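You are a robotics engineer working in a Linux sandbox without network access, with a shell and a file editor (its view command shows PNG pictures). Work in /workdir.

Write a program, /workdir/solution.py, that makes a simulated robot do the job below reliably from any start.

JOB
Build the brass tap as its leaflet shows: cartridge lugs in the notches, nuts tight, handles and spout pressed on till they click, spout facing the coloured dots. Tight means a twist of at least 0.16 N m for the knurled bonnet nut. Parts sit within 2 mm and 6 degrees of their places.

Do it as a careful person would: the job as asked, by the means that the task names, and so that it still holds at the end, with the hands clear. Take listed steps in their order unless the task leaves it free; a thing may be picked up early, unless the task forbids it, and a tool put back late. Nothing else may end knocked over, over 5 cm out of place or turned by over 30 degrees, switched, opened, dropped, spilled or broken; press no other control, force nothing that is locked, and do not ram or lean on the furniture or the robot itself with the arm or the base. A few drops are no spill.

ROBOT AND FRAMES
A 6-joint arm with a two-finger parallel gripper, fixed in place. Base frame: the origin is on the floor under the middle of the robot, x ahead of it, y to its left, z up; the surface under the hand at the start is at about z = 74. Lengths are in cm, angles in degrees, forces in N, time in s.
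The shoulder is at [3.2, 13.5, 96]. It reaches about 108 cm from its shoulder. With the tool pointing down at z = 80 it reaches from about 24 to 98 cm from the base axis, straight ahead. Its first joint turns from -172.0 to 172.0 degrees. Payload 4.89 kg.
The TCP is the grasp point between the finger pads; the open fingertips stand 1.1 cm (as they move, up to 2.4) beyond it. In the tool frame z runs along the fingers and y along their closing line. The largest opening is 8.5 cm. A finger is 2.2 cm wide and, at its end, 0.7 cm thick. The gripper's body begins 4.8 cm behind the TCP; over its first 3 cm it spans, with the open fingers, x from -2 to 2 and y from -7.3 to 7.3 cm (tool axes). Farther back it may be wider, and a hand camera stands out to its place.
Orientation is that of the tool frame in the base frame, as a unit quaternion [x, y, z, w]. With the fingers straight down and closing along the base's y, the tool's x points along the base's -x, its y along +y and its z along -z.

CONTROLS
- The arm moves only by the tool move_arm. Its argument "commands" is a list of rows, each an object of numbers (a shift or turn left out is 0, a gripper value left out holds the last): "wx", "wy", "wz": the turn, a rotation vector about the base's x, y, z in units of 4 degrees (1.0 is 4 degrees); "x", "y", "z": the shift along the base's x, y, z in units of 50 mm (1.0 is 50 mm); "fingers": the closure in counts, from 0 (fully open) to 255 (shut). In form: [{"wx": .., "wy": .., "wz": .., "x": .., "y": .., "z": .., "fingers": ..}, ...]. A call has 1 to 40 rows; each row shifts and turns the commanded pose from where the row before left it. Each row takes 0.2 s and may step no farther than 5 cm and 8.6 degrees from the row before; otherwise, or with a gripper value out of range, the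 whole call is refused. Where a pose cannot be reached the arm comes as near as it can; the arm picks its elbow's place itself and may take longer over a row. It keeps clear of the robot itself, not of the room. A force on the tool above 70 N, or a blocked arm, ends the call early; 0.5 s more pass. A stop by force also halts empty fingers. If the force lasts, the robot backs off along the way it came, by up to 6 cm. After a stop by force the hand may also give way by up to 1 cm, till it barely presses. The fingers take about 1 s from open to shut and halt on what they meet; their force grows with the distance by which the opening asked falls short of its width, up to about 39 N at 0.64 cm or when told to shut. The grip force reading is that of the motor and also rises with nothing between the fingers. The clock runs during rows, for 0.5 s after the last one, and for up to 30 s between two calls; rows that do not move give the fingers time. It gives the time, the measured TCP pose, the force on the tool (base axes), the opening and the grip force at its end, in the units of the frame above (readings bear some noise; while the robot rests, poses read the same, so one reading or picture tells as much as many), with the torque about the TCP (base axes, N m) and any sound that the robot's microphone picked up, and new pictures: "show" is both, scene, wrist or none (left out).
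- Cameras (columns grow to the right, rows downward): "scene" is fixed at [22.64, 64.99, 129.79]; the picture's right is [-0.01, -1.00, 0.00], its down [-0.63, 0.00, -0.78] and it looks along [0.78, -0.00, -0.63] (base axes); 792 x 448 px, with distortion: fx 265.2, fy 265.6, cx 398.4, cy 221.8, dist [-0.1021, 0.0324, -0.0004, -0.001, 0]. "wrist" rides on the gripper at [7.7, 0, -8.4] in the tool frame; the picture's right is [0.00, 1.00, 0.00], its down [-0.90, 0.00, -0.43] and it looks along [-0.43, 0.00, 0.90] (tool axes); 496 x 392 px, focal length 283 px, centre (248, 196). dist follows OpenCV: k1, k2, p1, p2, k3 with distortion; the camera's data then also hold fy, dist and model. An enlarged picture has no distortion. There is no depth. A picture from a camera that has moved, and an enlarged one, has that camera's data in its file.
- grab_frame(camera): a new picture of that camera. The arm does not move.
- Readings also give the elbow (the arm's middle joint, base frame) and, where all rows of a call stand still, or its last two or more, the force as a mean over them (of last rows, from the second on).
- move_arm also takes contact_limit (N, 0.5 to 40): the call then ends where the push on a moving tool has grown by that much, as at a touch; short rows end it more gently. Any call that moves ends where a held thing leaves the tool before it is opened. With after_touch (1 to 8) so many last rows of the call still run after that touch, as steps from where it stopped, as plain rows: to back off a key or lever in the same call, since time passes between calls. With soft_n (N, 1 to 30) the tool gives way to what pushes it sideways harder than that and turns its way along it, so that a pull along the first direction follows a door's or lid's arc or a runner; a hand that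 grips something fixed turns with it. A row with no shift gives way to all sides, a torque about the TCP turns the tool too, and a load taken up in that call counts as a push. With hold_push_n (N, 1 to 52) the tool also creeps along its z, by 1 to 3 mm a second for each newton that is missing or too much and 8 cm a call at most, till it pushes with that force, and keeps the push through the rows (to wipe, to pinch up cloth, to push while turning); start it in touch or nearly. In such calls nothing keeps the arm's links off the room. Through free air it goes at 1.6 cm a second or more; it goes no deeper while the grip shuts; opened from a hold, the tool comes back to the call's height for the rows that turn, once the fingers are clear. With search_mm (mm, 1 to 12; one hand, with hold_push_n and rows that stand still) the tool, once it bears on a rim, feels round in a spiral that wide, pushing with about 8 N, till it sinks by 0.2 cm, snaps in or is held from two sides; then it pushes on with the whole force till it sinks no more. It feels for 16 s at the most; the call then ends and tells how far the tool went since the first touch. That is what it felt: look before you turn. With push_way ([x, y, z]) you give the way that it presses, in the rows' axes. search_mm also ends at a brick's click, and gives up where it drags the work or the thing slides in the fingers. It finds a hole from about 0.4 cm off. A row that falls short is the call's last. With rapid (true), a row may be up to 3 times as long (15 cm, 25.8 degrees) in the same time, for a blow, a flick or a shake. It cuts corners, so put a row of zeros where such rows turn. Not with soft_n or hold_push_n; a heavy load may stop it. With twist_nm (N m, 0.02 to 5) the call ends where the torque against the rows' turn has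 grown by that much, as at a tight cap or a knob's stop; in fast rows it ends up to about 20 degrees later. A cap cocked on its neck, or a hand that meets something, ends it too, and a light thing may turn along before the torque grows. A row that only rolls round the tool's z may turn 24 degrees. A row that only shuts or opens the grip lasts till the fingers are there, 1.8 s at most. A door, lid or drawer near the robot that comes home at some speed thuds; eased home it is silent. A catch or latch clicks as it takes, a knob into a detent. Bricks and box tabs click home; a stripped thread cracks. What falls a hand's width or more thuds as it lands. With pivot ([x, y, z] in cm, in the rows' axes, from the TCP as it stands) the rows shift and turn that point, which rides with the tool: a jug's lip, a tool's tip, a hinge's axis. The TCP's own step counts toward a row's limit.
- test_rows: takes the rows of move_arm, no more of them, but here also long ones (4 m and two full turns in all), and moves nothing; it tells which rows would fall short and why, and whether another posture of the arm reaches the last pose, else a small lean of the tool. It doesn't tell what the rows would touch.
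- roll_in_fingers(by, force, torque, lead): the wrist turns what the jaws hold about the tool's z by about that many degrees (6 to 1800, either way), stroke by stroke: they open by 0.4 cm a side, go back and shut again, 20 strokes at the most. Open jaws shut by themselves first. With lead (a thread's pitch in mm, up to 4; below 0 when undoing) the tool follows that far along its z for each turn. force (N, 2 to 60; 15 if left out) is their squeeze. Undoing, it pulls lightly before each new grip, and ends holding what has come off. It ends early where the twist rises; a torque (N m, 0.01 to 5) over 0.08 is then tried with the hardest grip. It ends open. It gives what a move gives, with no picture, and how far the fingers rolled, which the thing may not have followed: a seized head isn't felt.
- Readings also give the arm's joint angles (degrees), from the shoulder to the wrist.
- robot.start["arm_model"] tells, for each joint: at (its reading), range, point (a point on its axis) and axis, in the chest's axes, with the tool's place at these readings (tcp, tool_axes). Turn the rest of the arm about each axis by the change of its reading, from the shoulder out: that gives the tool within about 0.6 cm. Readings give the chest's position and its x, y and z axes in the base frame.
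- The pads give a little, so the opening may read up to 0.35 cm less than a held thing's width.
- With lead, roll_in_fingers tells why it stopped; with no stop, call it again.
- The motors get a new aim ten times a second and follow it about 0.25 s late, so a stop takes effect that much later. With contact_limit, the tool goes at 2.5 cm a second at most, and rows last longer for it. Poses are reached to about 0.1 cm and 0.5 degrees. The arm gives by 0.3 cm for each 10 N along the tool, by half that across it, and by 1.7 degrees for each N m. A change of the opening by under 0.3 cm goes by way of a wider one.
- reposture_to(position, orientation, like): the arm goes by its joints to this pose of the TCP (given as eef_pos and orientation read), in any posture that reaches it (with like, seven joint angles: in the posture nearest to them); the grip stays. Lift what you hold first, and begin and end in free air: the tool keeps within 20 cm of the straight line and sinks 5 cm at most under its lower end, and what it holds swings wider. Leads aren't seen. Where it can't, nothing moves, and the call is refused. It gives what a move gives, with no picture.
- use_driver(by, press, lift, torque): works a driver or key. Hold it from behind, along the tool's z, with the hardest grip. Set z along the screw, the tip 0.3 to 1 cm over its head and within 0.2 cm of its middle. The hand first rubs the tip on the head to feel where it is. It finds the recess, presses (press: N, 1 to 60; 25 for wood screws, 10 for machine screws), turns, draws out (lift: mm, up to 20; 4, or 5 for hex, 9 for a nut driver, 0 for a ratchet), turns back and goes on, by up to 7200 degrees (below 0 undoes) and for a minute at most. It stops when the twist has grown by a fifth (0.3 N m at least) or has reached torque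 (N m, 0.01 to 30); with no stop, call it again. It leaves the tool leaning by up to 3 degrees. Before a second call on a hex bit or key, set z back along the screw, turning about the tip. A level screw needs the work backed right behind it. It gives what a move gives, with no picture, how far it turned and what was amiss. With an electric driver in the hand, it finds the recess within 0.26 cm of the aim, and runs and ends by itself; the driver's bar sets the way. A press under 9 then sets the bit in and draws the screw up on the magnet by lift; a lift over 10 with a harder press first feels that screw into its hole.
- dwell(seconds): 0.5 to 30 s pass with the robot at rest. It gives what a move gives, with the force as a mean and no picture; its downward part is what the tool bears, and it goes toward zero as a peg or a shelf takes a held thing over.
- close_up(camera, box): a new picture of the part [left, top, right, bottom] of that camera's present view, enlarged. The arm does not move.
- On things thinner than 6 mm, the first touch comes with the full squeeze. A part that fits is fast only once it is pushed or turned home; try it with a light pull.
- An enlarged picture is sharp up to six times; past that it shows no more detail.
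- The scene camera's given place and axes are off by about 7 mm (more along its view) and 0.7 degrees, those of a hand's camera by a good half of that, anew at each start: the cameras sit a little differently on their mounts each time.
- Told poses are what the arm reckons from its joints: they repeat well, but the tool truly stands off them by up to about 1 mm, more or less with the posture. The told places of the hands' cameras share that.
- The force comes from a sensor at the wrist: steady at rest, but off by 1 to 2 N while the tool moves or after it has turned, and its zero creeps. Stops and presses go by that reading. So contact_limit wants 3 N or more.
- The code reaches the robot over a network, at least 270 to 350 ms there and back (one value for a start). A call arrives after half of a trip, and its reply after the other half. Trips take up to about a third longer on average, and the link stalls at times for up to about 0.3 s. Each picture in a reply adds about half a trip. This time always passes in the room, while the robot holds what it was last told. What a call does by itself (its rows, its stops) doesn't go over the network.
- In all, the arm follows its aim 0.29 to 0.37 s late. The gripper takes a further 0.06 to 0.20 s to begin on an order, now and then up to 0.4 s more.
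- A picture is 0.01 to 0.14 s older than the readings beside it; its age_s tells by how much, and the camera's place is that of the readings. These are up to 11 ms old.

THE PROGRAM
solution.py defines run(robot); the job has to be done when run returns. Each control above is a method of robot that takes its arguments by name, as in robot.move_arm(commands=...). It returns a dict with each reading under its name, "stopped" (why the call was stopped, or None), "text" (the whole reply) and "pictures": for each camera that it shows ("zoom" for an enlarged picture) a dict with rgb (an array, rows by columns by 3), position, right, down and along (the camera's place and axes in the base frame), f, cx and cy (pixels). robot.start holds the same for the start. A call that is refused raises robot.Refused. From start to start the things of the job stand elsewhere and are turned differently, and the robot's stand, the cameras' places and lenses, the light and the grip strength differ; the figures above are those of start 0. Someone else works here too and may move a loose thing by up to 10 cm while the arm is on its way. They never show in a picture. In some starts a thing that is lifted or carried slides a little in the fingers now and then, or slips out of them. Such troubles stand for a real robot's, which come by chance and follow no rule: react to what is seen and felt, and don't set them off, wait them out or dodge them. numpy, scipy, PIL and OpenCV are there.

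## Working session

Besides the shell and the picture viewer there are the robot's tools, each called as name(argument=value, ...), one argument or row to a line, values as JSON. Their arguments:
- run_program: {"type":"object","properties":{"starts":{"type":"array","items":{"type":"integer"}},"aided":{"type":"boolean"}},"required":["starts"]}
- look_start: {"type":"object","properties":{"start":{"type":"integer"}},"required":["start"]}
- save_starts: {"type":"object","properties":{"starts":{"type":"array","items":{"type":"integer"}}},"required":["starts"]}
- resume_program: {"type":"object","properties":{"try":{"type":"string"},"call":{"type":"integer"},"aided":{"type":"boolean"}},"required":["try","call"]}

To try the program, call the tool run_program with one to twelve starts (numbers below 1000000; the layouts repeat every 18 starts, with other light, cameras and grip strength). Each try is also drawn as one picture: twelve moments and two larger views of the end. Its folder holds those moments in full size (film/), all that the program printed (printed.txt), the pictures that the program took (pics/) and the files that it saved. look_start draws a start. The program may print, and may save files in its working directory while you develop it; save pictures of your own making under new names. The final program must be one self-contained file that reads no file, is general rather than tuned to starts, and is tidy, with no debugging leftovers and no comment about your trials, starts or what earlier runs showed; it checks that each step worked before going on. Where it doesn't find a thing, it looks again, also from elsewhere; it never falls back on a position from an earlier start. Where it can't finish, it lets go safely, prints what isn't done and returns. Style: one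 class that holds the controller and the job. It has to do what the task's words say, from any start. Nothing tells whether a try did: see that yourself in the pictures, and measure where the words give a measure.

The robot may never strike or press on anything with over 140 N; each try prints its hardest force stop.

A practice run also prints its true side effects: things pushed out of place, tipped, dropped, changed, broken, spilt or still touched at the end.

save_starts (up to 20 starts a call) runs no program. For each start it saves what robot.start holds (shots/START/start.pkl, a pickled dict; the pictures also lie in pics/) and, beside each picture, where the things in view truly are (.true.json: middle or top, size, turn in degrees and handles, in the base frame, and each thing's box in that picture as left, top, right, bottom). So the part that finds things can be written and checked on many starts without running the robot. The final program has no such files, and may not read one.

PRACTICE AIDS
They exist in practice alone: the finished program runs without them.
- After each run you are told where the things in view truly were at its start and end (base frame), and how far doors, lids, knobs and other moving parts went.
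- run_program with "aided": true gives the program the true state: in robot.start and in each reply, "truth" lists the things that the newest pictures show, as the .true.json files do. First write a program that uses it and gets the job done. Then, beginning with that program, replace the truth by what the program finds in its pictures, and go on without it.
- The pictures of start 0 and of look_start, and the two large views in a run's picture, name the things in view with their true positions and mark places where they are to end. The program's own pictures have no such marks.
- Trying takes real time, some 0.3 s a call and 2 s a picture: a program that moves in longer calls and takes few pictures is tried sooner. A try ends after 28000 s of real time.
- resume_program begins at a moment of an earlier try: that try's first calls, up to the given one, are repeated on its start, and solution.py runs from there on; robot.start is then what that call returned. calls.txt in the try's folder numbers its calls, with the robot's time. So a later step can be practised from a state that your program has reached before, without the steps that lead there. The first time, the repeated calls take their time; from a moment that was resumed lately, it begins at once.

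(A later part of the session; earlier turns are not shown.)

```bash
cd /workdir && cat src/40_camera.py src/50_fit.py
```

```text
    # ------------------------------------------------------------------ the camera

    def take_view(self, picture, trust=0.3):
        """Wraps a wrist picture; its pose is steadier than the arm's own reading and corrects that."""
        axes = np.stack([picture["right"], picture["down"], picture["along"]], 1)
        told = pose(picture["position"], Rotation.from_matrix(axes).as_matrix())
        self.tool = told @ inverse(MOUNT)
        self.reading_bias += trust * (self.tool[:3, 3] - self.reply["eef_pos"] - self.reading_bias)
        return Record(rgb=picture["rgb"], told=told, camera=told @ self.camera_fix, f=picture["f"], tool=self.tool,
                      centre=np.array([picture["cx"], picture["cy"]]) - 0.5, width=self.width, cache={})

    def snap(self):
        return self.take_view(self.robot.grab_frame(camera="wrist")["pictures"]["wrist"])

    def lens_at(self, tool):
        """What the whole wrist picture would be at this tool pose, without its pixels."""
        return Record(camera=tool @ MOUNT @ self.camera_fix, f=self.first_view.f, centre=self.first_view.centre,
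                      tool=tool, width=self.width)

    def zoom(self, point, radius):
        """An enlarged picture of the ball round a point."""
        lens = self.lens_at(self.tool)
        size = np.array(self.first_view.rgb.shape[1::-1])
        middle, depth = self.project(lens, point)
        stretch = np.hypot(1, np.linalg.norm(middle - lens.centre) / lens.f)
        half = size / 2 * np.clip(lens.f * radius * stretch / max(depth, 1) / (size[1] / 2), 0.17, 1)
        middle = np.clip(middle, half, size - half)
        corners = [int(round(v)) for v in np.r_[middle - half, middle + half]]
        return self.take_view(self.robot.close_up(camera="wrist", box=corners)["pictures"]["zoom"])

    @staticmethod
    def project(view, points):
        local = (points - view.camera[:3, 3]) @ view.camera[:3, :3]
        return local[..., :2] / np.maximum(local[..., 2:], 1e-3) * view.f + view.centre, local[..., 2]

    @staticmethod
    def rays(view, pixels):
        flat = (np.asarray(pixels, float) - view.centre) / view.f
        return unit(np.concatenate([flat, np.ones_like(flat[..., :1])], -1)) @ view.camera[:3, :3].T

    def on_level(self, view, pixels, level):
        rays = self.rays(view, pixels)
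        return view.camera[:3, 3] + rays * (level - view.camera[2, 3]) / np.minimum(rays[..., 2:], -1e-3)

    @staticmethod
    def sample(image, pixels):
        """The image's values at these pixels; zero outside it."""
        flat = pixels.reshape(-1, pixels.shape[-2], 2).astype(np.float32)
        values = cv2.remap(image, flat[..., 0], flat[..., 1], cv2.INTER_LINEAR)
        return values.reshape(pixels.shape[:-1] + image.shape[2:])

    def materials(self, view):
        """How much each pixel looks like brass, red, blue or wood, from colour ratios that shadows leave alone."""
        if "materials" not in view.cache:
            rgb = cv2.GaussianBlur(view.rgb.astype(np.float32), (0, 0), 0.8)
            logs = np.log(rgb + 3)
            redness, warmth = logs[..., 0] - logs[..., 1], logs[..., 1] - logs[..., 2]
            lit = ramp(rgb.max(-1), 12, 26)
            brass = ramp(warmth - redness, 0.29, 0.45) * lit
            red = ramp(redness - warmth, 0.2, 0.4) * ramp(redness, 0.4, 0.6) * lit
            view.cache["materials"] = {
                "brass": brass, "red": red, "blue": ramp(-redness - warmth, 0.15, 0.45) * lit,
                "glare": ramp(rgb[..., :2].min(-1), 225, 245),
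                "wood": ramp(redness + warmth, 0.45, 0.6) * (1 - brass) * (1 - red)}
        return view.cache["materials"]

    def pose_to_see(self, target, ranges, avoid=(), slant=25, rows=(90, 140, 190)):
        """Clear tool poses that show the target from a new direction, best first."""
        outward = unit((target - SHOULDER) * (1, 1, 0))
        tools = []
        for lean, roll, row in product((0, 15, 30, 45), range(-150, 151, 30), rows):
            tool = self.tool_at(target + 10 * Z, apply(turn(lean * np.cross(outward, Z)), -Z), roll)
            lens = self.lens_at(tool)
            ray = self.rays(lens, (lens.centre[0], row))
            tools += [pose(target - reach * ray - lens.camera[:3, 3]) @ tool for reach in ranges]
        tools = np.array(tools)
        sight = target - (tools @ MOUNT)[:, :3, 3]
        cost = (np.abs(np.linalg.norm(sight, axis=1) - ranges[0]) + np.abs(angle(sight, -Z) - slant) / 5
                + angle(tools[:, :3, 2], -Z) / 8 + np.abs(self.roll_of(tools) - self.roll_of(self.tool)) / 40
                + np.abs(self.roll_of(tools)) / 60)
        for view in avoid:
            cost += np.maximum(0, 36 - angle(sight, target - view.camera[:3, 3])) * 0.8
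        solids = self.keep_out()
        screens = [solid for solid in self.obstacles() if distance_to([solid], target) > 1.5]
        way = target - unit(sight)[:, None] * np.arange(2, 14, 1.0)[:, None]
        cost += 6 * np.maximum(0, 2.2 - distance_to(screens, way).min(1))
        order = [i for i in np.argsort(cost) if self.arm_joints(tools[i])[4]]
        return (tools[i] for i in order if self.clearance(tools[i], solids)[0] > 2)

    def go_and_see(self, target, ranges, **options):
        """Takes the camera to where it sees the target; returns whether it got there."""
        return any(self.travel(tool) for tool, _ in zip(self.pose_to_see(target, ranges, **options), range(6)))

    # ------------------------------------------------------------------ the tap body

    def dot_outline(self, view, colour):
        """Pixels round the edge of a coloured dot near where it is expected, or None."""
        material = self.materials(view)[colour]
        spot = apply(self.tap, DOTS[colour])
        outlines = cv2.findContours((material > 0.5).astype(np.uint8), cv2.RETR_EXTERNAL, cv2.CHAIN_APPROX_NONE)[0]
        for outline in sorted(outlines, key=len, reverse=True)[:4]:
            edge = self.on_level(view, outline[:, 0], spot[2])[:, :2].astype(np.float32)
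            middle, radius = cv2.minEnclosingCircle(edge)
            if (abs(radius - DOT_RADIUS) < 0.2 and cv2.contourArea(edge) > 0.8 * np.pi * radius ** 2
                    and np.linalg.norm(middle - spot[:2]) < 2):
                spokes = np.r_[middle, spot[2]] + ring(np.arange(0, 360, 9.0))[:, None] * np.linspace(
                    radius - 0.2, radius + 0.2, 41)[:, None]
                pixels = self.project(view, spokes)[0]
                logs = np.log(cv2.GaussianBlur(self.sample(view.rgb, pixels).astype(np.float32), (7, 1), 1.5) + 3)
                change = np.gradient(logs - logs.mean(-1, keepdims=True), axis=1)
                return pixels[np.arange(len(pixels)), np.linalg.norm(change, axis=-1).argmax(1)]
        return None

    def tap_from_dots(self, view):
        """The tap's pose from a red and a blue dot on wood with the brass plate behind them, or None."""
        materials, spots = self.materials(view), {}
        for colour in SIDE:
            _, _, stats, middles = cv2.connectedComponentsWithStats((materials[colour] > 0.5).astype(np.uint8))
            spots[colour] = [self.on_level(view, middle, TABLE_LEVEL + BLOCK_TOP)
                             for middle, area in zip(middles[1:], stats[1:, 4]) if area > 12]
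        probes = [(DOTS[c] + 0.5 * ring(np.arange(0, 360, 45.0)), c) for c in SIDE]
        probes += [(DOTS[c] + 1.5 * ring(np.array([60.0, 90, 120, 240, 270, 300])), "wood") for c in SIDE]
        probes += [(grid((-4.2,), range(-5, 6), (BLOCK_TOP,)), "wood"),
                   (grid((-1.8, 1.8), range(-8, 9), (PLATE_TOP,)), "brass")]
        best, best_score = None, 0.3
        for red, blue in product(spots["red"], spots["blue"]):
            if abs(np.linalg.norm(red - blue) - 15) < 1.5:
                side = unit(red - blue)
                tap = pose((red + blue) / 2, np.stack([np.cross(side, Z), side, Z], 1)) @ pose(-DOTS["red"] * (1, 0, 1))
                score = min(self.sample(materials[name], self.project(view, apply(tap, points))[0]).mean()
                            for points, name in probes)
                if score > best_score:
                    best, best_score = tap, score
        return best

    def find_tap(self):
        """Sweeps the camera over the table until it shows the tap body."""
        self.set_fingers(FULL_OPENING)
        self.tap = self.tap_from_dots(self.snap())
        headings = (15, 40, -10, 65, -35)
        for radius, heading in product((56, 42), headings):
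            if self.tap is None and self.travel(self.tool_at(radius * ring(float(heading)) + 106 * Z, -Z, 0)):
                self.tap = self.tap_from_dots(self.snap())
        return self.tap is not None

    def calibrate(self):
        """Finds the camera's true mounting and the tap's exact pose from the dots, seen from all round."""
        seen, misfit, before = [], 1.0, (self.camera_fix, self.tap)
        stations = ((0, 0, 20), (0, 22, 19), (-75, 10, 22), (-140, 20, 21), (0, -15, 27), (75, 10, 22), (140, 20, 21))
        for yaw, pitch, reach in stations:
            tool = self.tap @ turn(yaw * Z) @ turn((180 + pitch) * Y)
            camera = tool @ MOUNT
            tool = pose(apply(self.tap, (-4.15, 0, 7)) - reach * camera[:3, 2] - camera[:3, 3]) @ tool
            lifts = [pose(rise * Z) @ tool for rise in range(0, 9, 2)]
            clear = [lifted for lifted in lifts if self.clearance(lifted, self.keep_out())[0] > 3.5]
            if clear and self.travel(clear[0]):
                for colour in SIDE:
                    view = self.zoom(apply(self.tap, DOTS[colour]), 2.6)
                    outline = self.dot_outline(view, colour)
                    if outline is not None:
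                        seen.append((view, colour, outline))
                if len({colour for _, colour, _ in seen}) == 2:
                    misfit = self.fit_calibration(seen)
        if len(seen) < 7 or misfit > 0.05:
            self.camera_fix, self.tap = before
            return False
        for part in self.fitted:
            part.pose = self.tap @ inverse(before[1]) @ part.pose
        return True

    def fit_calibration(self, seen):
        def unpack(values):
            return pose(values[:3]) @ turn(values[3:6]), pose(values[6:9]) @ turn(values[9] * Z)

        def misfits(values):
            fix, tap = unpack(values)
            errors = []
            for view, colour, outline in seen:
                view.camera = view.told @ fix
                spot = apply(tap, DOTS[colour])
                errors.append(np.linalg.norm(self.on_level(view, outline, spot[2]) - spot, axis=1) - values[10])
            return np.concatenate(errors + [values[:6] * 0.04, [0.02 * (values[8] - TABLE_LEVEL)]])

        start = np.r_[self.camera_fix[:3, 3], turn_of(self.camera_fix), self.tap[:3, 3], turn_of(self.tap)[2], DOT_RADIUS]
        result = least_squares(misfits, start, loss="soft_l1", f_scale=0.03)
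        self.camera_fix, self.tap = unpack(result.x)
        return np.median(np.abs(result.fun))

    # ------------------------------------------------------------------ fitting a part's model to pictures

    def finger_solids(self, view):
        tip, half = self.fingertip(view.width), view.width / 2
        return placed(view.tool, [box((-1.2, low, tip - 6), (1.2, low + 2, tip + 0.03)) for low in (half, -half - 2)])

    def in_sight(self, shape, frame, view, rows, screens):
        """The rows whose points neither the part nor the screens hide, turned into the base frame."""
        toward = unit(apply(inverse(frame), view.camera[:3, 3]) - rows[:, :3])
        way = rows[:, None, :3] + toward[:, None] * np.geomspace(0.1, 4, 22)[:, None]
        hidden = self.sample(shape.section, np.stack([np.hypot(way[..., 0], way[..., 1]), way[..., 2]], -1) / CELL).any(1)
        if screens is not None:
            hidden |= distance_to(shape.fins, way[:, :12:2]).min(1) < -0.015
            way = apply(frame, rows[:, None, :3] + toward[:, None] * np.geomspace(0.3, 9, 14)[:, None])
            hidden |= distance_to(screens + self.finger_solids(view), way).min(1) < 0
            pixels = self.project(view, apply(frame, rows[:, :3]))[0]
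            hidden |= np.any((pixels < 3) | (pixels > np.array(view.rgb.shape[1::-1]) - 4), axis=1)
        rows = rows[~hidden]
        return np.c_[apply(frame, rows[:, :3]), rows[:, 3:6] @ frame[:3, :3].T, rows[:, 6:]]

    def edges_of(self, shape, frame, view, screens=None, lugs=False):
        """Rows of (point, course, length) along the edges that the view would show."""
        middle, axis, length, radius, flare = np.split(shape.barrels, [3, 6, 7, 8], axis=1)
        eye = apply(inverse(frame), view.camera[:3, 3]) - middle
        height = np.sum(eye * axis, 1, keepdims=True)
        front = eye - height * axis
        cosine = (radius + flare * height) / np.linalg.norm(front, axis=1, keepdims=True)
        rows = [shape.creases] + [shape.lugs] * lugs
        for side in (-1, 1):
            out = cosine * unit(front) + side * np.sqrt(np.maximum(1 - cosine ** 2, 0)) * np.cross(axis, unit(front))
            rows.append(np.c_[middle + radius * out, unit(axis + flare * out), length][np.abs(cosine[:, 0]) < 0.97])
        return self.in_sight(shape, frame, view, np.vstack(rows), screens)

    def across_edges(self, view, edges):
        """The edges' pixels, their normals in the picture, their seen lengths and the pixels to a cm."""
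        pixels, depth = self.project(view, edges[:, :3])
        scale = view.f / np.maximum(depth, 1)
        course = (self.project(view, edges[:, :3] + 0.01 * edges[:, 3:6])[0] - pixels) * 100
        return pixels, unit(course[:, ::-1] * (1, -1)), edges[:, 6] * np.linalg.norm(course, axis=1) / scale, scale

    def skin_of(self, shape, frame, view, screens=None):
        """The pixels, seen areas and stuff of the bits of surface that the view would show."""
        skin = shape.skin.copy()
        skin[:, 6] *= np.sum(skin[:, 3:6] * unit(apply(inverse(frame), view.camera[:3, 3]) - skin[:, :3]), 1)
        skin = self.in_sight(shape, frame, view, skin[skin[:, 6] > 0.004], screens)
        return self.project(view, skin[:, :3])[0], skin[:, 6], skin[:, 7].astype(int)

    def likeness(self, view, colour):
        """For brass, paint and dark surfaces, how much each pixel speaks for (1) or against (-1) them."""
        found = self.materials(view)
        brass = np.maximum(found["brass"], 0.7 * found["glare"])
        paint = found[colour] if colour else 0 * brass
        return np.dstack([np.maximum(2 * brass - 1, -0.5 * found["wood"] - (1 - found["wood"])),
                          np.maximum(2 * paint - 1, found["glare"] - 1), 0 * brass])

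    @staticmethod
    def tones(rgb):
        """A picture's brightness and colour on scales where equal steps are equally telling."""
        logs = np.log(cv2.GaussianBlur(rgb.astype(np.float32), (0, 0), 0.7) + 14)
        grey = logs.mean(-1, keepdims=True)
        return 0.5 * grey + 1.5 * (logs - grey)

    def contrasts(self, view, edges, window):
        """The contrast along each edge at offsets across it, with the offsets in cm."""
        if "tones" not in view.cache:
            view.cache["tones"] = self.tones(view.rgb)
        pixels, normals, _, scale = self.across_edges(view, edges)
        step = max(0.5 / scale.mean(), window / 14)
        offsets = np.arange(-int(window / step) - 3, int(window / step) + 4) * step
        across = pixels[:, None] + (normals * scale[:, None])[:, None] * offsets[:, None]
        along = (normals[:, ::-1] * (1, -1) * scale[:, None])[:, None]
        limit = np.array(view.rgb.shape[1::-1]) - 1
        tones = sum(self.sample(view.cache["tones"], np.clip(across + shift * along, 0, limit))
                    for shift in (-0.06, 0, 0.06)) / 3
        return np.linalg.norm(tones[:, 4:] + tones[:, 3:-1] - tones[:, 1:-3] - tones[:, :-4], axis=-1) / 2, offsets[2:-2]

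    def refine(self, kind, frame, views, windows, screens=(), prior=None, lugs=False):
        """Moves the model till its edges lie on those in the pictures.

        The prior is (pose, point of the part, frame, spreads along and about that frame's axes).
        """
        shape = self.shapes[kind]
        for window in windows:
            pivot = apply(frame, shape.middle)
            rows, targets, weights = [], [], []
            for view in views:
                edges = self.edges_of(shape, frame, view, list(screens), lugs)
                if len(edges) < 5:
                    continue
                pixels, normals, lengths, scale = self.across_edges(view, edges)
                contrast, offsets = self.contrasts(view, edges, window)
                before, here, after = contrast[:, :-2], contrast[:, 1:-1], contrast[:, 2:]
                appeal = np.minimum(here, 0.3) * (here >= np.maximum(before, after)) / (1 + (offsets[1:-1] / window * 2) ** 2)
                best = np.arange(len(edges)), appeal.argmax(1)
                nudge = (after - before)[best] / np.maximum(2 * (2 * here - before - after)[best], 1e-6)
                targets.append(offsets[1:-1][best[1]] + np.clip(nudge, -0.5, 0.5) * (offsets[1] - offsets[0]))
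                weights.append(lengths * ramp(here[best], 0.03, 0.2) * (appeal[best] > 0))
                pull = np.c_[normals, -np.sum(normals * (pixels - view.centre), 1) / view.f] @ view.camera[:3, :3].T
                rows.append(np.c_[pull, np.radians(np.cross(edges[:, :3] - pivot, pull))])
            if not rows:
                break
            rows, targets, weights = np.vstack(rows), np.concatenate(targets), np.concatenate(weights)
            tie, slack = np.diag([1, 1, 1, 0.05, 0.05, 0.05]) * 0.08, np.zeros(6)
            if prior is not None:
                expected, point, basis, spreads = prior
                anchor, axes = apply(frame, point), basis[:3, :3].T
                lever = np.radians(np.cross(np.eye(3), anchor - pivot).T)
                tie = np.block([[axes, axes @ lever], [0 * axes, axes]]) * 0.03 / np.array(spreads)[:, None]
                slack = np.r_[axes @ (apply(expected, point) - anchor), axes @ turn_of(expected @ inverse(frame))]
                slack *= 0.03 / np.array(spreads)
            change = np.zeros(6)
            for _ in range(4):
                trusted = weights / (1 + ((targets - rows @ change) / (0.35 * window)) ** 2)
                change = np.linalg.solve(rows.T @ (rows * trusted[:, None]) + tie.T @ tie,
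                                         rows.T @ (targets * trusted) + tie.T @ slack)
            frame = pose(change[:3]) @ turn_about(pivot, change[3:]) @ frame
        return frame

    def judge(self, kind, colour, frame, views, screens=()):
        """The evidence for the part at this pose, and the shares of its edges and its colours that are there."""
        shape, sums = self.shapes[kind], np.zeros(4)
        for view in views:
            edges = self.edges_of(shape, frame, view, list(screens))
            pixels, areas, stuff = self.skin_of(shape, frame, view, list(screens))
            if min(len(edges), len(pixels)) > 5:
                lengths = self.across_edges(view, edges)[2]
                found = ramp(self.contrasts(view, edges, 0.03)[0].max(1), 0.04, 0.2)
                votes = self.sample(self.likeness(view, colour), pixels)[np.arange(len(stuff)), stuff]
                sums += lengths @ found, lengths.sum(), areas @ votes, areas.sum()
        return sums[0] - 0.45 * sums[1] + 1.5 * sums[2], sums[0] / max(sums[1], 1), sums[2] / max(sums[3], 1)

    def coarse_poses(self, kind, colour, spot, views, turns, span):
        """For each turn of the part, the place near the spot that suits the pictures best; best first."""
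        shape = self.shapes[kind]
        cell = max(0.1, span / 18)
        shifts = grid(*[np.arange(-span, span + cell, 1.5 * cell)] * 3)
        shifts = shifts[np.linalg.norm(shifts, axis=1) < span]
        smalls = []
        for view in views:
            middle, depth = self.project(view, spot)
            zoom, half, reach = depth / view.f / cell, int((span + shape.radius) / cell * 1.5), int(1.3 * span / cell)
            warp = np.c_[zoom * np.eye(2), half - zoom * middle]
            shrunk = [cv2.warpAffine(cv2.GaussianBlur(image, (0, 0), 0.45 / zoom), warp, (2 * half, 2 * half),
                                     borderMode=cv2.BORDER_REPLICATE) for image in (view.rgb, self.likeness(view, colour))]
            slopes = np.gradient(self.tones(shrunk[0]), axis=(1, 0))
            layers = [ramp(np.linalg.norm(slopes[0] * c + slopes[1] * s, axis=-1), 0.02, 0.08) - 0.45
                      for c, s, _ in ring(np.arange(0, 180, 22.5)).astype(np.float32)]
            layers = np.array(layers + list(1.5 * np.moveaxis(shrunk[1], -1, 0)))
            small = Record(camera=view.camera, f=view.f * zoom, centre=warp @ np.r_[view.centre, 1])
            small.patches = np.lib.stride_tricks.sliding_window_view(layers, (2 * reach + 1,) * 2, axis=(1, 2))
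            small.moved, small.reach = self.project(small, spot + shifts)[0] - half + reach, reach
            smalls.append(small)
        ranked = []
        for frame in turns:
            frame = pose(spot) @ frame @ pose(-shape.middle)
            lowest = apply(frame, shape.hull)[:, 2].min() + shifts[:, 2]
            total = -20 * np.maximum(self.tap[2, 3] - 0.2 - lowest, 0)
            for small in smalls:
                pixels, normals, lengths, _ = self.across_edges(small, self.edges_of(shape, frame, small))
                layer = np.round(np.arctan2(normals[:, 1], normals[:, 0]) * 8 / np.pi).astype(int) % 8
                bits, areas, stuff = self.skin_of(shape, frame, small)
                at = np.clip(np.round(np.vstack([pixels, bits])).astype(int) - small.reach, 0, small.patches.shape[1] - 1)
                scores = np.tensordot(np.r_[lengths, areas].astype(np.float32),
                                      small.patches[np.r_[layer, 8 + stuff], at[:, 1], at[:, 0]], 1)
                total = total + self.sample(scores, small.moved)
            ranked.append((total.max(), pose(shifts[total.argmax()]) @ frame))
        return [frame for _, frame in sorted(ranked, key=lambda entry: -entry[0])]

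    def align_lugs(self, colour, frame, views, screens=(), span=90):
        """Turns a cartridge about its axis till its lugs lie on those in the pictures."""
        shape, scores = self.shapes["cartridge"], []
        turns = [frame @ turn(spin * Z) for spin in np.arange(-span, span, 2.5)]
        for turned in turns:
            score = 0
            for view in views:
                edges = self.in_sight(shape, turned, view, shape.lugs, list(screens))
                faces = self.in_sight(shape, turned, view, shape.lug_faces, list(screens))
                if min(len(edges), len(faces)):
                    found = ramp(self.contrasts(view, edges, 0.02)[0].max(1), 0.03, 0.2)
                    painted = self.sample(self.materials(view)[colour], self.project(view, faces[:, :3])[0])
                    score += self.across_edges(view, edges)[2] @ (found - 0.3) + 0.1 * np.sum(painted - 0.9)
            scores.append(score)
        return turns[int(np.argmax(scores))]

    def recognise(self, kinds, colour, spot, views, span=2.0):
        """The kind and pose of the part near the spot, lying any way round, with what judge says of it."""
        screens = self.screens_near(spot)
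        found = []
        for kind in kinds:
            tried = []
            for frame in self.coarse_poses(kind, colour, spot, views, SPOUT_TURNS if kind == "spout" else PART_TURNS, span):
                if len(tried) < 7 and all(np.abs(frame - other)[:3, ::2][:, kind != "spout":].max() > 0.2 for other in tried):
                    tried.append(frame)
                    wide = (1.0, 0.8, 0.6, 0.4) if kind == "spout" else ()
                    frame = self.refine(kind, frame, views, wide + (0.3, 0.25, 0.2, 0.15, 0.1, 0.07), screens)
                    found.append((self.judge(kind, colour, frame, views, screens), kind, frame))
        verdict, kind, frame = max(found, key=lambda entry: entry[0][0])
        if kind == "cartridge":
            frame = self.align_lugs(colour, frame, views, screens)
        return kind, self.refine(kind, frame, views, (0.07, 0.05, 0.05), screens, lugs=True), verdict

    def screens_near(self, spot):
        """The furniture and the fitted parts that may hide a bit of a part at this spot."""
        fixed = placed(self.tap, [BOARD, BLOCK] + RESTS + BRASS_BODY) + self.solids_of(*self.fitted)
        return [solid for solid in fixed if distance_to([solid], spot) < 7]
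```

```bash
cd /workdir && cat src/60_find.py src/70_handle.py
```

```text
    # ------------------------------------------------------------------ finding the loose parts

    def find_leaflet(self, views):
        """Places the leaflet where its white paper stands out best from the table round its lower end."""
        half = LEAFLET_WIDTH / 2
        inside, outside = (apply(turn(LEAFLET_LEAN * Y), np.vstack([
            grid((0,), np.arange(-20, 21, 2), (0.1 + inset,)), grid((0,), (inset - half, half - inset), range(1, 12))]))
            for inset in (0.35, -0.45))
        frames = np.array([self.tap @ pose((x, y, 0)) @ turn(yaw * Z) for x, y, yaw in
                           product(np.arange(21.5, 29, 0.4), np.arange(-14, 14, 0.5), range(-7, 8))])
        scores = np.zeros(len(frames))
        for view in views:
            blue = cv2.GaussianBlur(view.rgb[..., 2].astype(np.float32), (0, 0), 1) + 1
            paper, beside = (self.sample(blue, self.project(
                view, points @ frames[:, :3, :3].transpose(0, 2, 1) + frames[:, None, :3, 3])[0]) for points in (inside, outside))
            scores += np.sum(np.clip(paper - beside, -60, 60) * (np.minimum(paper, beside) > 45), 1)
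        if scores.max() > 900:
            self.leaflet = frames[scores.argmax()]

    def covered(self, view, solids, margin):
        """The pixels that these solids may fill."""
        mask = np.zeros(view.rgb.shape[:2], np.uint8)
        rims = ring(np.arange(0, 360, 22.5))
        for middle, half, is_round in solids:
            points = np.vstack([rims - Z, rims + Z]) if is_round else grid(*[np.linspace(-1, 1, 9)] * 3)
            pixels, depth = self.project(view, apply(middle, points * (half + margin)))
            if np.sum(depth > 2) > 2:
                cv2.fillConvexPoly(mask, cv2.convexHull(np.round(pixels[depth > 2]).astype(np.int32)), 1)
        return mask > 0

    def strangeness(self, view, points, size):
        """How much brass and paint that no known thing explains the view shows round each point."""
        found = {name: image > 0.5 for name, image in self.materials(view).items()}
        body = placed(self.tap, BRASS_BODY + [rod(dot - 0.1 * Z, dot, DOT_RADIUS) for dot in DOTS.values()])
        known = self.covered(view, body + self.solids_of(*self.loose, *self.fitted), 0.35)
        known |= self.covered(view, self.leaflet_solids(), 0.8)
        level = self.tap[2, 3] + 2
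        scale = view.f / (view.camera[2, 3] - level + 1)
        telling = (found["brass"] | found["blue"]) & ~known
        count, blobs, _, middles = cv2.connectedComponentsWithStats(
            (telling | (found["red"] | found["glare"]) & ~known).astype(np.uint8))
        depths = np.minimum(self.project(view, self.on_level(view, middles, level))[1], 45)
        areas = [np.bincount(blobs[mask], minlength=count) * (depths / view.f) ** 2 for mask in (telling, found["red"])]
        keep = (areas[0] > 0.12) | (areas[1] > 4.5)
        keep[0] = False
        shrink = min(1.0, 3 / (size * scale))
        mask = cv2.resize(keep[blobs].astype(np.float32), None, fx=shrink, fy=shrink, interpolation=cv2.INTER_AREA)
        mask = cv2.GaussianBlur(mask, (0, 0), size * scale * shrink, borderType=cv2.BORDER_CONSTANT)
        pixels = (self.project(view, points)[0] + 0.5) * shrink - 0.5
        return np.concatenate([self.sample(mask, piece) for piece in np.array_split(pixels, len(pixels) // 30000 + 1)])

    def survey(self, stations):
        """Looks over these places of the table and takes a close look at everything new there."""
        views = [self.snap() for x, y in stations
                 if self.go_and_see(apply(self.tap, (x, y, BOARD_TOP)), (33, 36, 40), slant=14, rows=(130,))]
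        if self.leaflet is None:
            self.find_leaflet(views)
        ground = apply(self.tap, grid(np.arange(-30, 44, 0.4), np.arange(-58, 58, 0.4), (2.4,)))
        for size, least in ((4.0, 0.16), (1.2, 0.09)):
            untried = np.ones(len(ground))
            for _ in range(14 * bool(views)):
                if size > 2 and any(part.kind == "spout" for part in self.loose + self.fitted):
                    break
                strange = np.max([self.strangeness(view, ground, size) for view in views], 0) * untried
                if strange.max() < least:
                    break
                spot = ground[strange.argmax()]
                untried *= np.linalg.norm(ground - spot, axis=1) > 2 * size
                self.inspect(spot, size)

    def inspect(self, spot, size):
        """Looks at the thing near a spot from two or three sides and adds it to the loose parts."""
        big, views = size > 2, []
        for slant in (15, 35, 40):
            if not self.go_and_see(spot, (30, 34, 38) if big else (19, 22, 26, 30), avoid=views, slant=slant):
                continue
            views.append(self.zoom(spot, 4.5 * size))
            if len(views) < 3:
                around = spot * (1, 1, 0) + grid(*[np.arange(-3, 3.1, 0.25) * size] * 2, self.tap[2, 3] + np.arange(1, 12, 0.5))
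                strange = np.min([self.strangeness(view, around, size) for view in views], 0)
                if strange.max() < 0.06:
                    return
                spot = around[np.argmax(strange / (1 + (np.linalg.norm(around - spot, axis=1) / (5 * size)) ** 2))]
            if len(views) > 1:
                part = self.identify(spot, views, big)
                if part and (big or len(views) == 3 or angle(part.pose[:3, 2], Z) < 4):
                    self.add_loose(part)
                    return

    def identify(self, spot, views, big):
        """The part that explains the pictures of a spot best, or None if none does."""
        sorts = [(["spout"] if big else ["nut", "collar"], None)]
        near = spot + grid(*[np.arange(-2.4, 2.5, 0.4)] * 2, (0,))
        for colour in () if big else SIDE:
            if any(self.sample(self.materials(view)[colour], self.project(view, near)[0]).sum() > 1.5 for view in views):
                sorts.append((PAINTED, colour))
        found = [(*self.recognise(kinds, colour, spot, views, 5.0 if big else 2.2), colour) for kinds, colour in sorts]
        kind, frame, verdict, colour = max(found, key=lambda entry: entry[2][0])
        return self.new_part(kind, colour, frame) if self.convincing(verdict) else None

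    @staticmethod
    def convincing(verdict):
        return verdict[1] > 0.62 and verdict[2] > 0.2

    def new_part(self, kind, colour, frame):
        """A part's record, its pose made exact where it stands flat on the table or the board."""
        middle = self.shapes[kind].middle
        for level in self.tap[2, 3] + np.array([0, BOARD_TOP]):
            if angle(frame[:3, 2], Z) < 4 and abs(frame[2, 3] - level) < 0.2:
                frame = turn_about(apply(frame, middle), swing(frame[:3, 2], Z)) @ frame
                frame[2, 3] = (frame[2, 3] + level) / 2
        return Record(kind=kind, colour=colour, pose=frame, side=None)

    def add_loose(self, part):
        self.unseen.pop(part.kind, None)
        self.loose = [other for other in self.loose
                      if np.linalg.norm(self.middle_of(other) - self.middle_of(part)) > 1.5] + [part]

    def forget(self, part):
        self.loose = [other for other in self.loose if other is not part]
        self.fitted = [other for other in self.fitted if other is not part]

    def matching(self, kind, side):
        return [part for part in self.loose if part.kind == kind and part.colour in (side, None)]

    def missing(self):
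        """The steps left for which no loose part is known."""
        steps = self.steps_left()
        return [(kind, side) for kind, side in steps
                if len(self.matching(kind, side)) < (1 if kind in PAINTED else sum(kind == other for other, _ in steps))]

    def look_for_parts(self, *rounds):
        """Looks in more and more places until all the parts that are still needed are known."""
        for kind, side in self.missing():
            if kind in self.unseen and (kind, side) in self.missing():
                self.look_on_tap(kind, side)
        for stations in rounds + (STATIONS, OUTER_STATIONS, STATIONS):
            if self.missing():
                self.survey(stations)
        for kind, side in self.missing()[:1]:
            self.look_on_tap(kind, side)

    def two_views(self, spot, radius):
        views = []
        self.set_fingers(FULL_OPENING)
        for _ in range(2):
            if self.go_and_see(spot, (28, 32, 36) if radius > 6 else (17, 20, 24), avoid=views, slant=45):
                views.append(self.zoom(spot, radius))
        return views

    def look_on_tap(self, kind, side):
        """Looks for a part on the tap's three posts, where a survey can't tell it from the body."""
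        colour = side if kind in PAINTED else None
        spots = [(0, y, POST_TOP + 0.5) for y in sorted((0, *SIDE.values()), key=lambda y: abs(y - SIDE.get(side, 0)))]
        for spot in apply(self.tap, [(-4, 0, 24)] if kind == "spout" else spots):
            views = self.two_views(spot, 18 if kind == "spout" else 6)
            if views:
                _, frame, verdict = self.recognise([kind], colour, spot, views, 3.5)
                part = self.new_part(kind, colour, frame)
                if verdict[0] > 15 and self.convincing(verdict) and all(
                        np.linalg.norm(self.middle_of(other) - self.middle_of(part)) > 1
                        for other in self.fitted if other.kind == kind):
                    self.add_loose(part)
                    return

    # ------------------------------------------------------------------ picking up and putting down

    def holds_for(self, kind):
        """Ways to hold a part, from its top or its foot, with the tool leaning from its axis by various angles."""
        leans = (-45, -35, -55, -90, -120) if kind == "spout" else (0, 15, -15, 30, -30, 45, -45, 55, -55)
        ways = [(GRIPS[kind], False, lean) for lean in leans]
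        if kind in GRIPS_FROM_FOOT:
            ways += [(GRIPS_FROM_FOOT[kind], True, lean) for lean in (40, -40, 50, -50)]
        holds = []
        for ((width, low, high), from_foot, lean), aside in product(ways, (0, -0.15, 0.15, -0.4, 0.4, -0.7, 0.7)):
            tip = self.fingertip(width)
            tool = ((pose(high * Z) @ turn(180 * Y) if from_foot else pose(low * Z))
                    @ pose((aside, 0, PAD_HALF * abs(np.sin(np.radians(lean))))) @ turn((180 + lean) * Y) @ pose(-tip * Z))
            axis = apply(inverse(tool), np.arange(low, high, 0.05)[:, None] * Z)
            pinched = axis[(np.abs(axis[:, 0]) < PAD_HALF) & (axis[:, 2] < tip)]
            if len(pinched) > 9 and (lean or not aside):
                holds.append(Record(tool=tool, width=width, lean=abs(lean), from_foot=from_foot, pinch=apply(tool, pinched.mean(0)),
                                    firmness=min(0.05 * len(pinched), 1.2) + 2 * min(tip - pinched[:, 2].mean(), 0.6)))
        return holds

    def grips_for(self, part):
        """All grips on a part where it lies, each with a cost for awkwardness and for extra handling."""
        spins = {"spout": [90, 270, 70, 110, 250, 290], "cartridge": [0, 180, 12, -12, 168, 192]}.get(part.kind, [])
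        if part.kind != "spout":
            spins += list(np.degrees(np.arctan2(part.pose[2, 1], part.pose[2, 0])) + np.arange(0, 360, 15))
        grips = []
        for hold, spin in product(self.holds_for(part.kind), spins):
            askew = abs((spin + 90) % 180 - 90)
            if part.kind == "spout":
                cost = abs(hold.lean - 45) + 90 - askew + 60 * (hold.lean > 60)
            elif hold.lean:
                cost = 70 + 60 * hold.from_foot + 0.6 * hold.lean + 2 * max(hold.lean - 45, 0)
            else:
                cost = 0 if part.kind != "cartridge" else askew / 2 if askew < 25 else 70
            grips.append(Record(kind=part.kind, in_hand=inverse(turn(spin * Z) @ hold.tool), width=hold.width,
                                pinch=hold.pinch, cost=cost - 20 * hold.firmness))
        return grips

    def plan_grips(self, part):
        """The grips that the hand can get to, best first, with their opening and the way back to hover."""
        grips = self.grips_for(part)
        tools = part.pose @ np.linalg.inv([grip.in_hand for grip in grips])
        tilts = angle(tools[:, :3, 2], -Z)
        costs = [grip.cost for grip in grips] + 2 * np.maximum(tilts - 42, 0) + np.abs(self.roll_of(tools)) / 14
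        usable = self.arm_joints(tools)[4] & (tilts < 63)
        solids = self.obstacles(without=part)
        for width in dict.fromkeys(grip.width for grip in grips):
            order = [i for i in np.argsort(costs) if usable[i] and grips[i].width == width]
            for first in range(0, len(order), 100):
                batch, plans = order[first:first + 100], []
                for (spare, surcharge), upward in product(((2.0, 0), (0.8, 8)), (False, True)):
                    gaps, backs = self.room_to_grip(tools[batch], solids, width, width + spare, upward)
                    plans += [(costs[i] + surcharge + upward - 25 * min(gap, 0.8), grips[i], width + spare, back)
                              for i, gap, back in zip(batch, gaps, backs) if gap > 0]
                for _, grip, opening, back in sorted(plans, key=lambda plan: plan[0]):
                    if self.can_go_on(grip, part):
                        yield grip, opening, back

    def room_to_grip(self, tools, solids, width, opening, upward):
        """The gap that the open hand keeps on its way in to each grip (negative if blocked), and that way."""
        closing = tools[:, :3, 1]
        backs = unit(Z - closing * closing[:, 2:]) if upward else -tools[:, :3, 2]
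        balls = self.hand_balls(opening)
        lowest = np.min(tools[:, 2, :3] @ balls[:, :3].T + tools[:, 2, 3:] - balls[:, 3], 1)
        backs = backs * np.maximum(6.0, (self.tap[2, 3] + CLUTTER_TOP + 0.6 - lowest) / backs[:, 2])[:, None]
        gaps = self.clearance(tools, solids, width) - 0.03
        for share, needed in ((0, 0.03), (0.1, 0.1), (0.25, 0.2), (0.5, 0.3), (0.75, 0.3), (1, 0.5)):
            alive = np.flatnonzero(gaps > 0)
            backed = tools[alive]
            backed[:, :3, 3] += backs[alive] * share
            gap = self.clearance(backed, solids, opening)
            gaps[alive] = np.where(gap < needed, -1, gap if share <= 0.1 else np.minimum(gaps[alive], gap))
        return gaps, backs

    def can_go_on(self, grip, part):
        """Whether a part in this grip can be mounted, or else put down for a better one."""
        return self.fit_to_mount(grip) or self.way_to_stand(grip, part) is not None

    def fit_to_mount(self, part):
        """Whether the part sits in the hand so that it can go on the tap without a new grip."""
        if part.kind == "spout":
            return bool(self.ways_to_seat(part, "middle"))
        upright = angle(part.in_hand[:3, 2], -Z) < (4 if part.kind == "nut" else 9)
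        return upright and (part.kind != "cartridge" or abs(part.in_hand[0, 0]) > 0.8)

    def pick_up(self, part):
        """Grips a loose part, after a last look from just above it, and lifts it."""
        shape = self.shapes[part.kind]
        for (grip, opening, back), _ in zip(self.plan_grips(part), range(12)):
            if self.travel(pose(back) @ part.pose @ inverse(grip.in_hand)):
                break
        else:
            self.forget(part)
            raise RuntimeError(f"there is no clear way to the {part.kind}")
        self.set_fingers(max(opening, 6.5))
        view = self.zoom(apply(part.pose, 6 * Z if part.kind == "spout" else shape.middle), 9 if part.kind == "spout" else 4.5)
        screens = self.screens_near(part.pose[:3, 3])
        prior = (part.pose, shape.middle, np.eye(4), (0.3, 0.3, 0.02, 0.3, 0.3, 2))
        seen = self.refine(part.kind, part.pose, [view], (0.25, 0.15, 0.1, 0.07, 0.05), screens, prior, lugs=True)
        verdict = self.judge(part.kind, part.colour, seen, [view], screens)
        if not (self.convincing(verdict) or verdict[2] > 0.8) or np.abs(seen - part.pose).max() > 0.5:
            self.forget(part)
            raise RuntimeError(f"the {part.kind} is no longer where it was seen")
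        part.pose = seen
        self.set_fingers(opening)
        tool = part.pose @ inverse(grip.in_hand)
        self.move(pose(4.5 * unit(back)) @ tool, step=2)
        if not self.approach(tool, 0.45):
            self.forget(part)
            raise RuntimeError(f"the fingers met something on the way to the {part.kind}")
        self.set_fingers(0)
        self.forget(part)
        if abs(self.width - grip.width + 0.08) > 0.35:
            self.set_fingers(opening)
            raise RuntimeError(f"the fingers did not close on the {part.kind} as planned")
        if part.kind == "nut" and part.side:
            self.take_reading(self.robot.roll_in_fingers(by=-1440, force=20, torque=2 * NUT_TORQUE, lead=-NUT_PITCH_MM))
            self.set_fingers(0)
        part.in_hand, part.width, part.pinch, self.held = grip.in_hand, grip.width, grip.pinch, part
        self.withdraw(6.0 if part.side else 3.0)
        part.side = None
        self.look_in_hand(part)

    def look_in_hand(self, part):
        """Measures how the held part sits between the fingers."""
        shape = self.shapes[part.kind]
        if self.width < part.width - 0.6:
            self.lose_hold()
        sight = 2.5 * Z if part.kind == "spout" else shape.middle
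        view = self.zoom(apply(self.tool @ part.in_hand, sight), 4.5 if part.kind == "spout" else 3.3)
        expected, pinch = view.tool @ part.in_hand, part.pinch
        found = []
        for shifts, pitches, spreads in (([(0, 0, 0)], [0], (0.3, 0.1, 0.06, 1, 2, 6)),
                                         (grid((-0.5, 0, 0.5), (0,), (-0.5, 0, 0.5, 1)), (-12, 0, 12), (1, 0.1, 1, 1.5, 10, 6))):
            for shift, pitch in product(shifts, pitches):
                frame = pose(view.tool[:3, :3] @ shift) @ turn_about(apply(expected, pinch), pitch * view.tool[:3, 1]) @ expected
                frame = self.refine(part.kind, frame, [view], (0.35, 0.25, 0.15, 0.1, 0.07, 0.05), (), (expected, pinch, view.tool, spreads))
                found.append((self.judge(part.kind, part.colour, frame, [view]), frame, spreads))
            verdict, frame, spreads = max(found, key=lambda entry: entry[0][0])
            if verdict[1] > 0.75 and verdict[2] > 0.2:
                break
        if part.kind == "cartridge":
            frame = self.align_lugs(part.colour, frame, [view], span=30)
            frame = self.refine(part.kind, frame, [view], (0.05, 0.05, 0.04), (), (frame, pinch, view.tool, spreads), lugs=True)
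        if self.convincing(verdict):
            part.in_hand = inverse(view.tool) @ frame
        return self.convincing(verdict)

    def way_to_stand(self, load, part=None):
        """A tool pose that puts the load on a free bit of the board, upright or else on its side, or None."""
        axis = load.in_hand[:3, 2]
        up = axis if angle(axis, -Z) < 62 else unit(axis[2] * axis - Z)
        if load.kind == "spout":
            up = -np.sign(load.in_hand[2, 1]) * load.in_hand[:3, 1]
        level = turn(swing(up, Z))
        points = apply(level @ load.in_hand, self.shapes[load.kind].hull)
        foot = np.r_[(points.min(0) + points.max(0))[:2] / 2, points[:, 2].min()]
        skin = apply(load.in_hand, self.shapes[load.kind].sparse_skin)
        solids = self.obstacles(without=part)
        spots = apply(self.tap, grid(range(-5, 18, 2), range(-33, 34, 2), (BOARD_TOP,)))
        room = distance_to(solids[2:], spots + Z)
        reach = np.linalg.norm((spots - SHOULDER)[:, :2], axis=1)
        costs = np.maximum(reach - 72, 0) + np.linalg.norm(spots - self.tool[:3, 3], axis=1) / 12 - 3 * np.minimum(room, 7)
        for spot in spots[np.argsort(costs)[:12]]:
            tools = np.array([pose(spot) @ turn(spin * Z) @ pose(-foot) @ level for spin in range(0, 360, 20)])
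            gaps = np.min([self.clearance(pose(rise * Z) @ tools, solids, load.width + 1.5, False)
                           for rise in (0.5, 4, 8)], 0)
            skins = skin @ tools[:, :3, :3].transpose(0, 2, 1) + tools[:, None, :3, 3]
            gaps = np.minimum(gaps, distance_to(solids[2:], skins).min(1))
            if gaps.max() > 0.55:
                outward = np.abs(tools[:, :3, :3] @ axis @ unit((spot - SHOULDER) * (1, 1, 0)))
                merits = 5 * np.minimum(gaps, 0.8) - np.abs(self.roll_of(tools)) / 90 - 3 * outward
                return tools[np.argmax(np.where(gaps > 0.55, merits, -99))]
        return None

    def put_down(self, part):
        """Stands the held part on the board and lets go of it."""
        tool = self.way_to_stand(part)
        if tool is None or not self.travel(pose(CLUTTER_TOP * Z) @ tool):
            raise RuntimeError(f"there is no place to put the {part.kind} down")
        if self.approach(pose(1.5 * Z) @ tool, 0.5):
            self.move(pose(-1.0 * Z) @ tool, step=0.1, contact_limit=3.5)
        self.let_go(part)
        self.forget(part)
        self.set_fingers(FULL_OPENING)
        self.inspect(self.middle_of(part), 4.0 if part.kind == "spout" else 1.2)

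    def let_go(self, part):
        self.release(part, 1.6)
        self.withdraw(6.0)

    def release(self, part, spare):
        part.pose, self.held = self.tool @ part.in_hand, None
        self.add_loose(part)
        self.set_fingers(part.width + spare)
```

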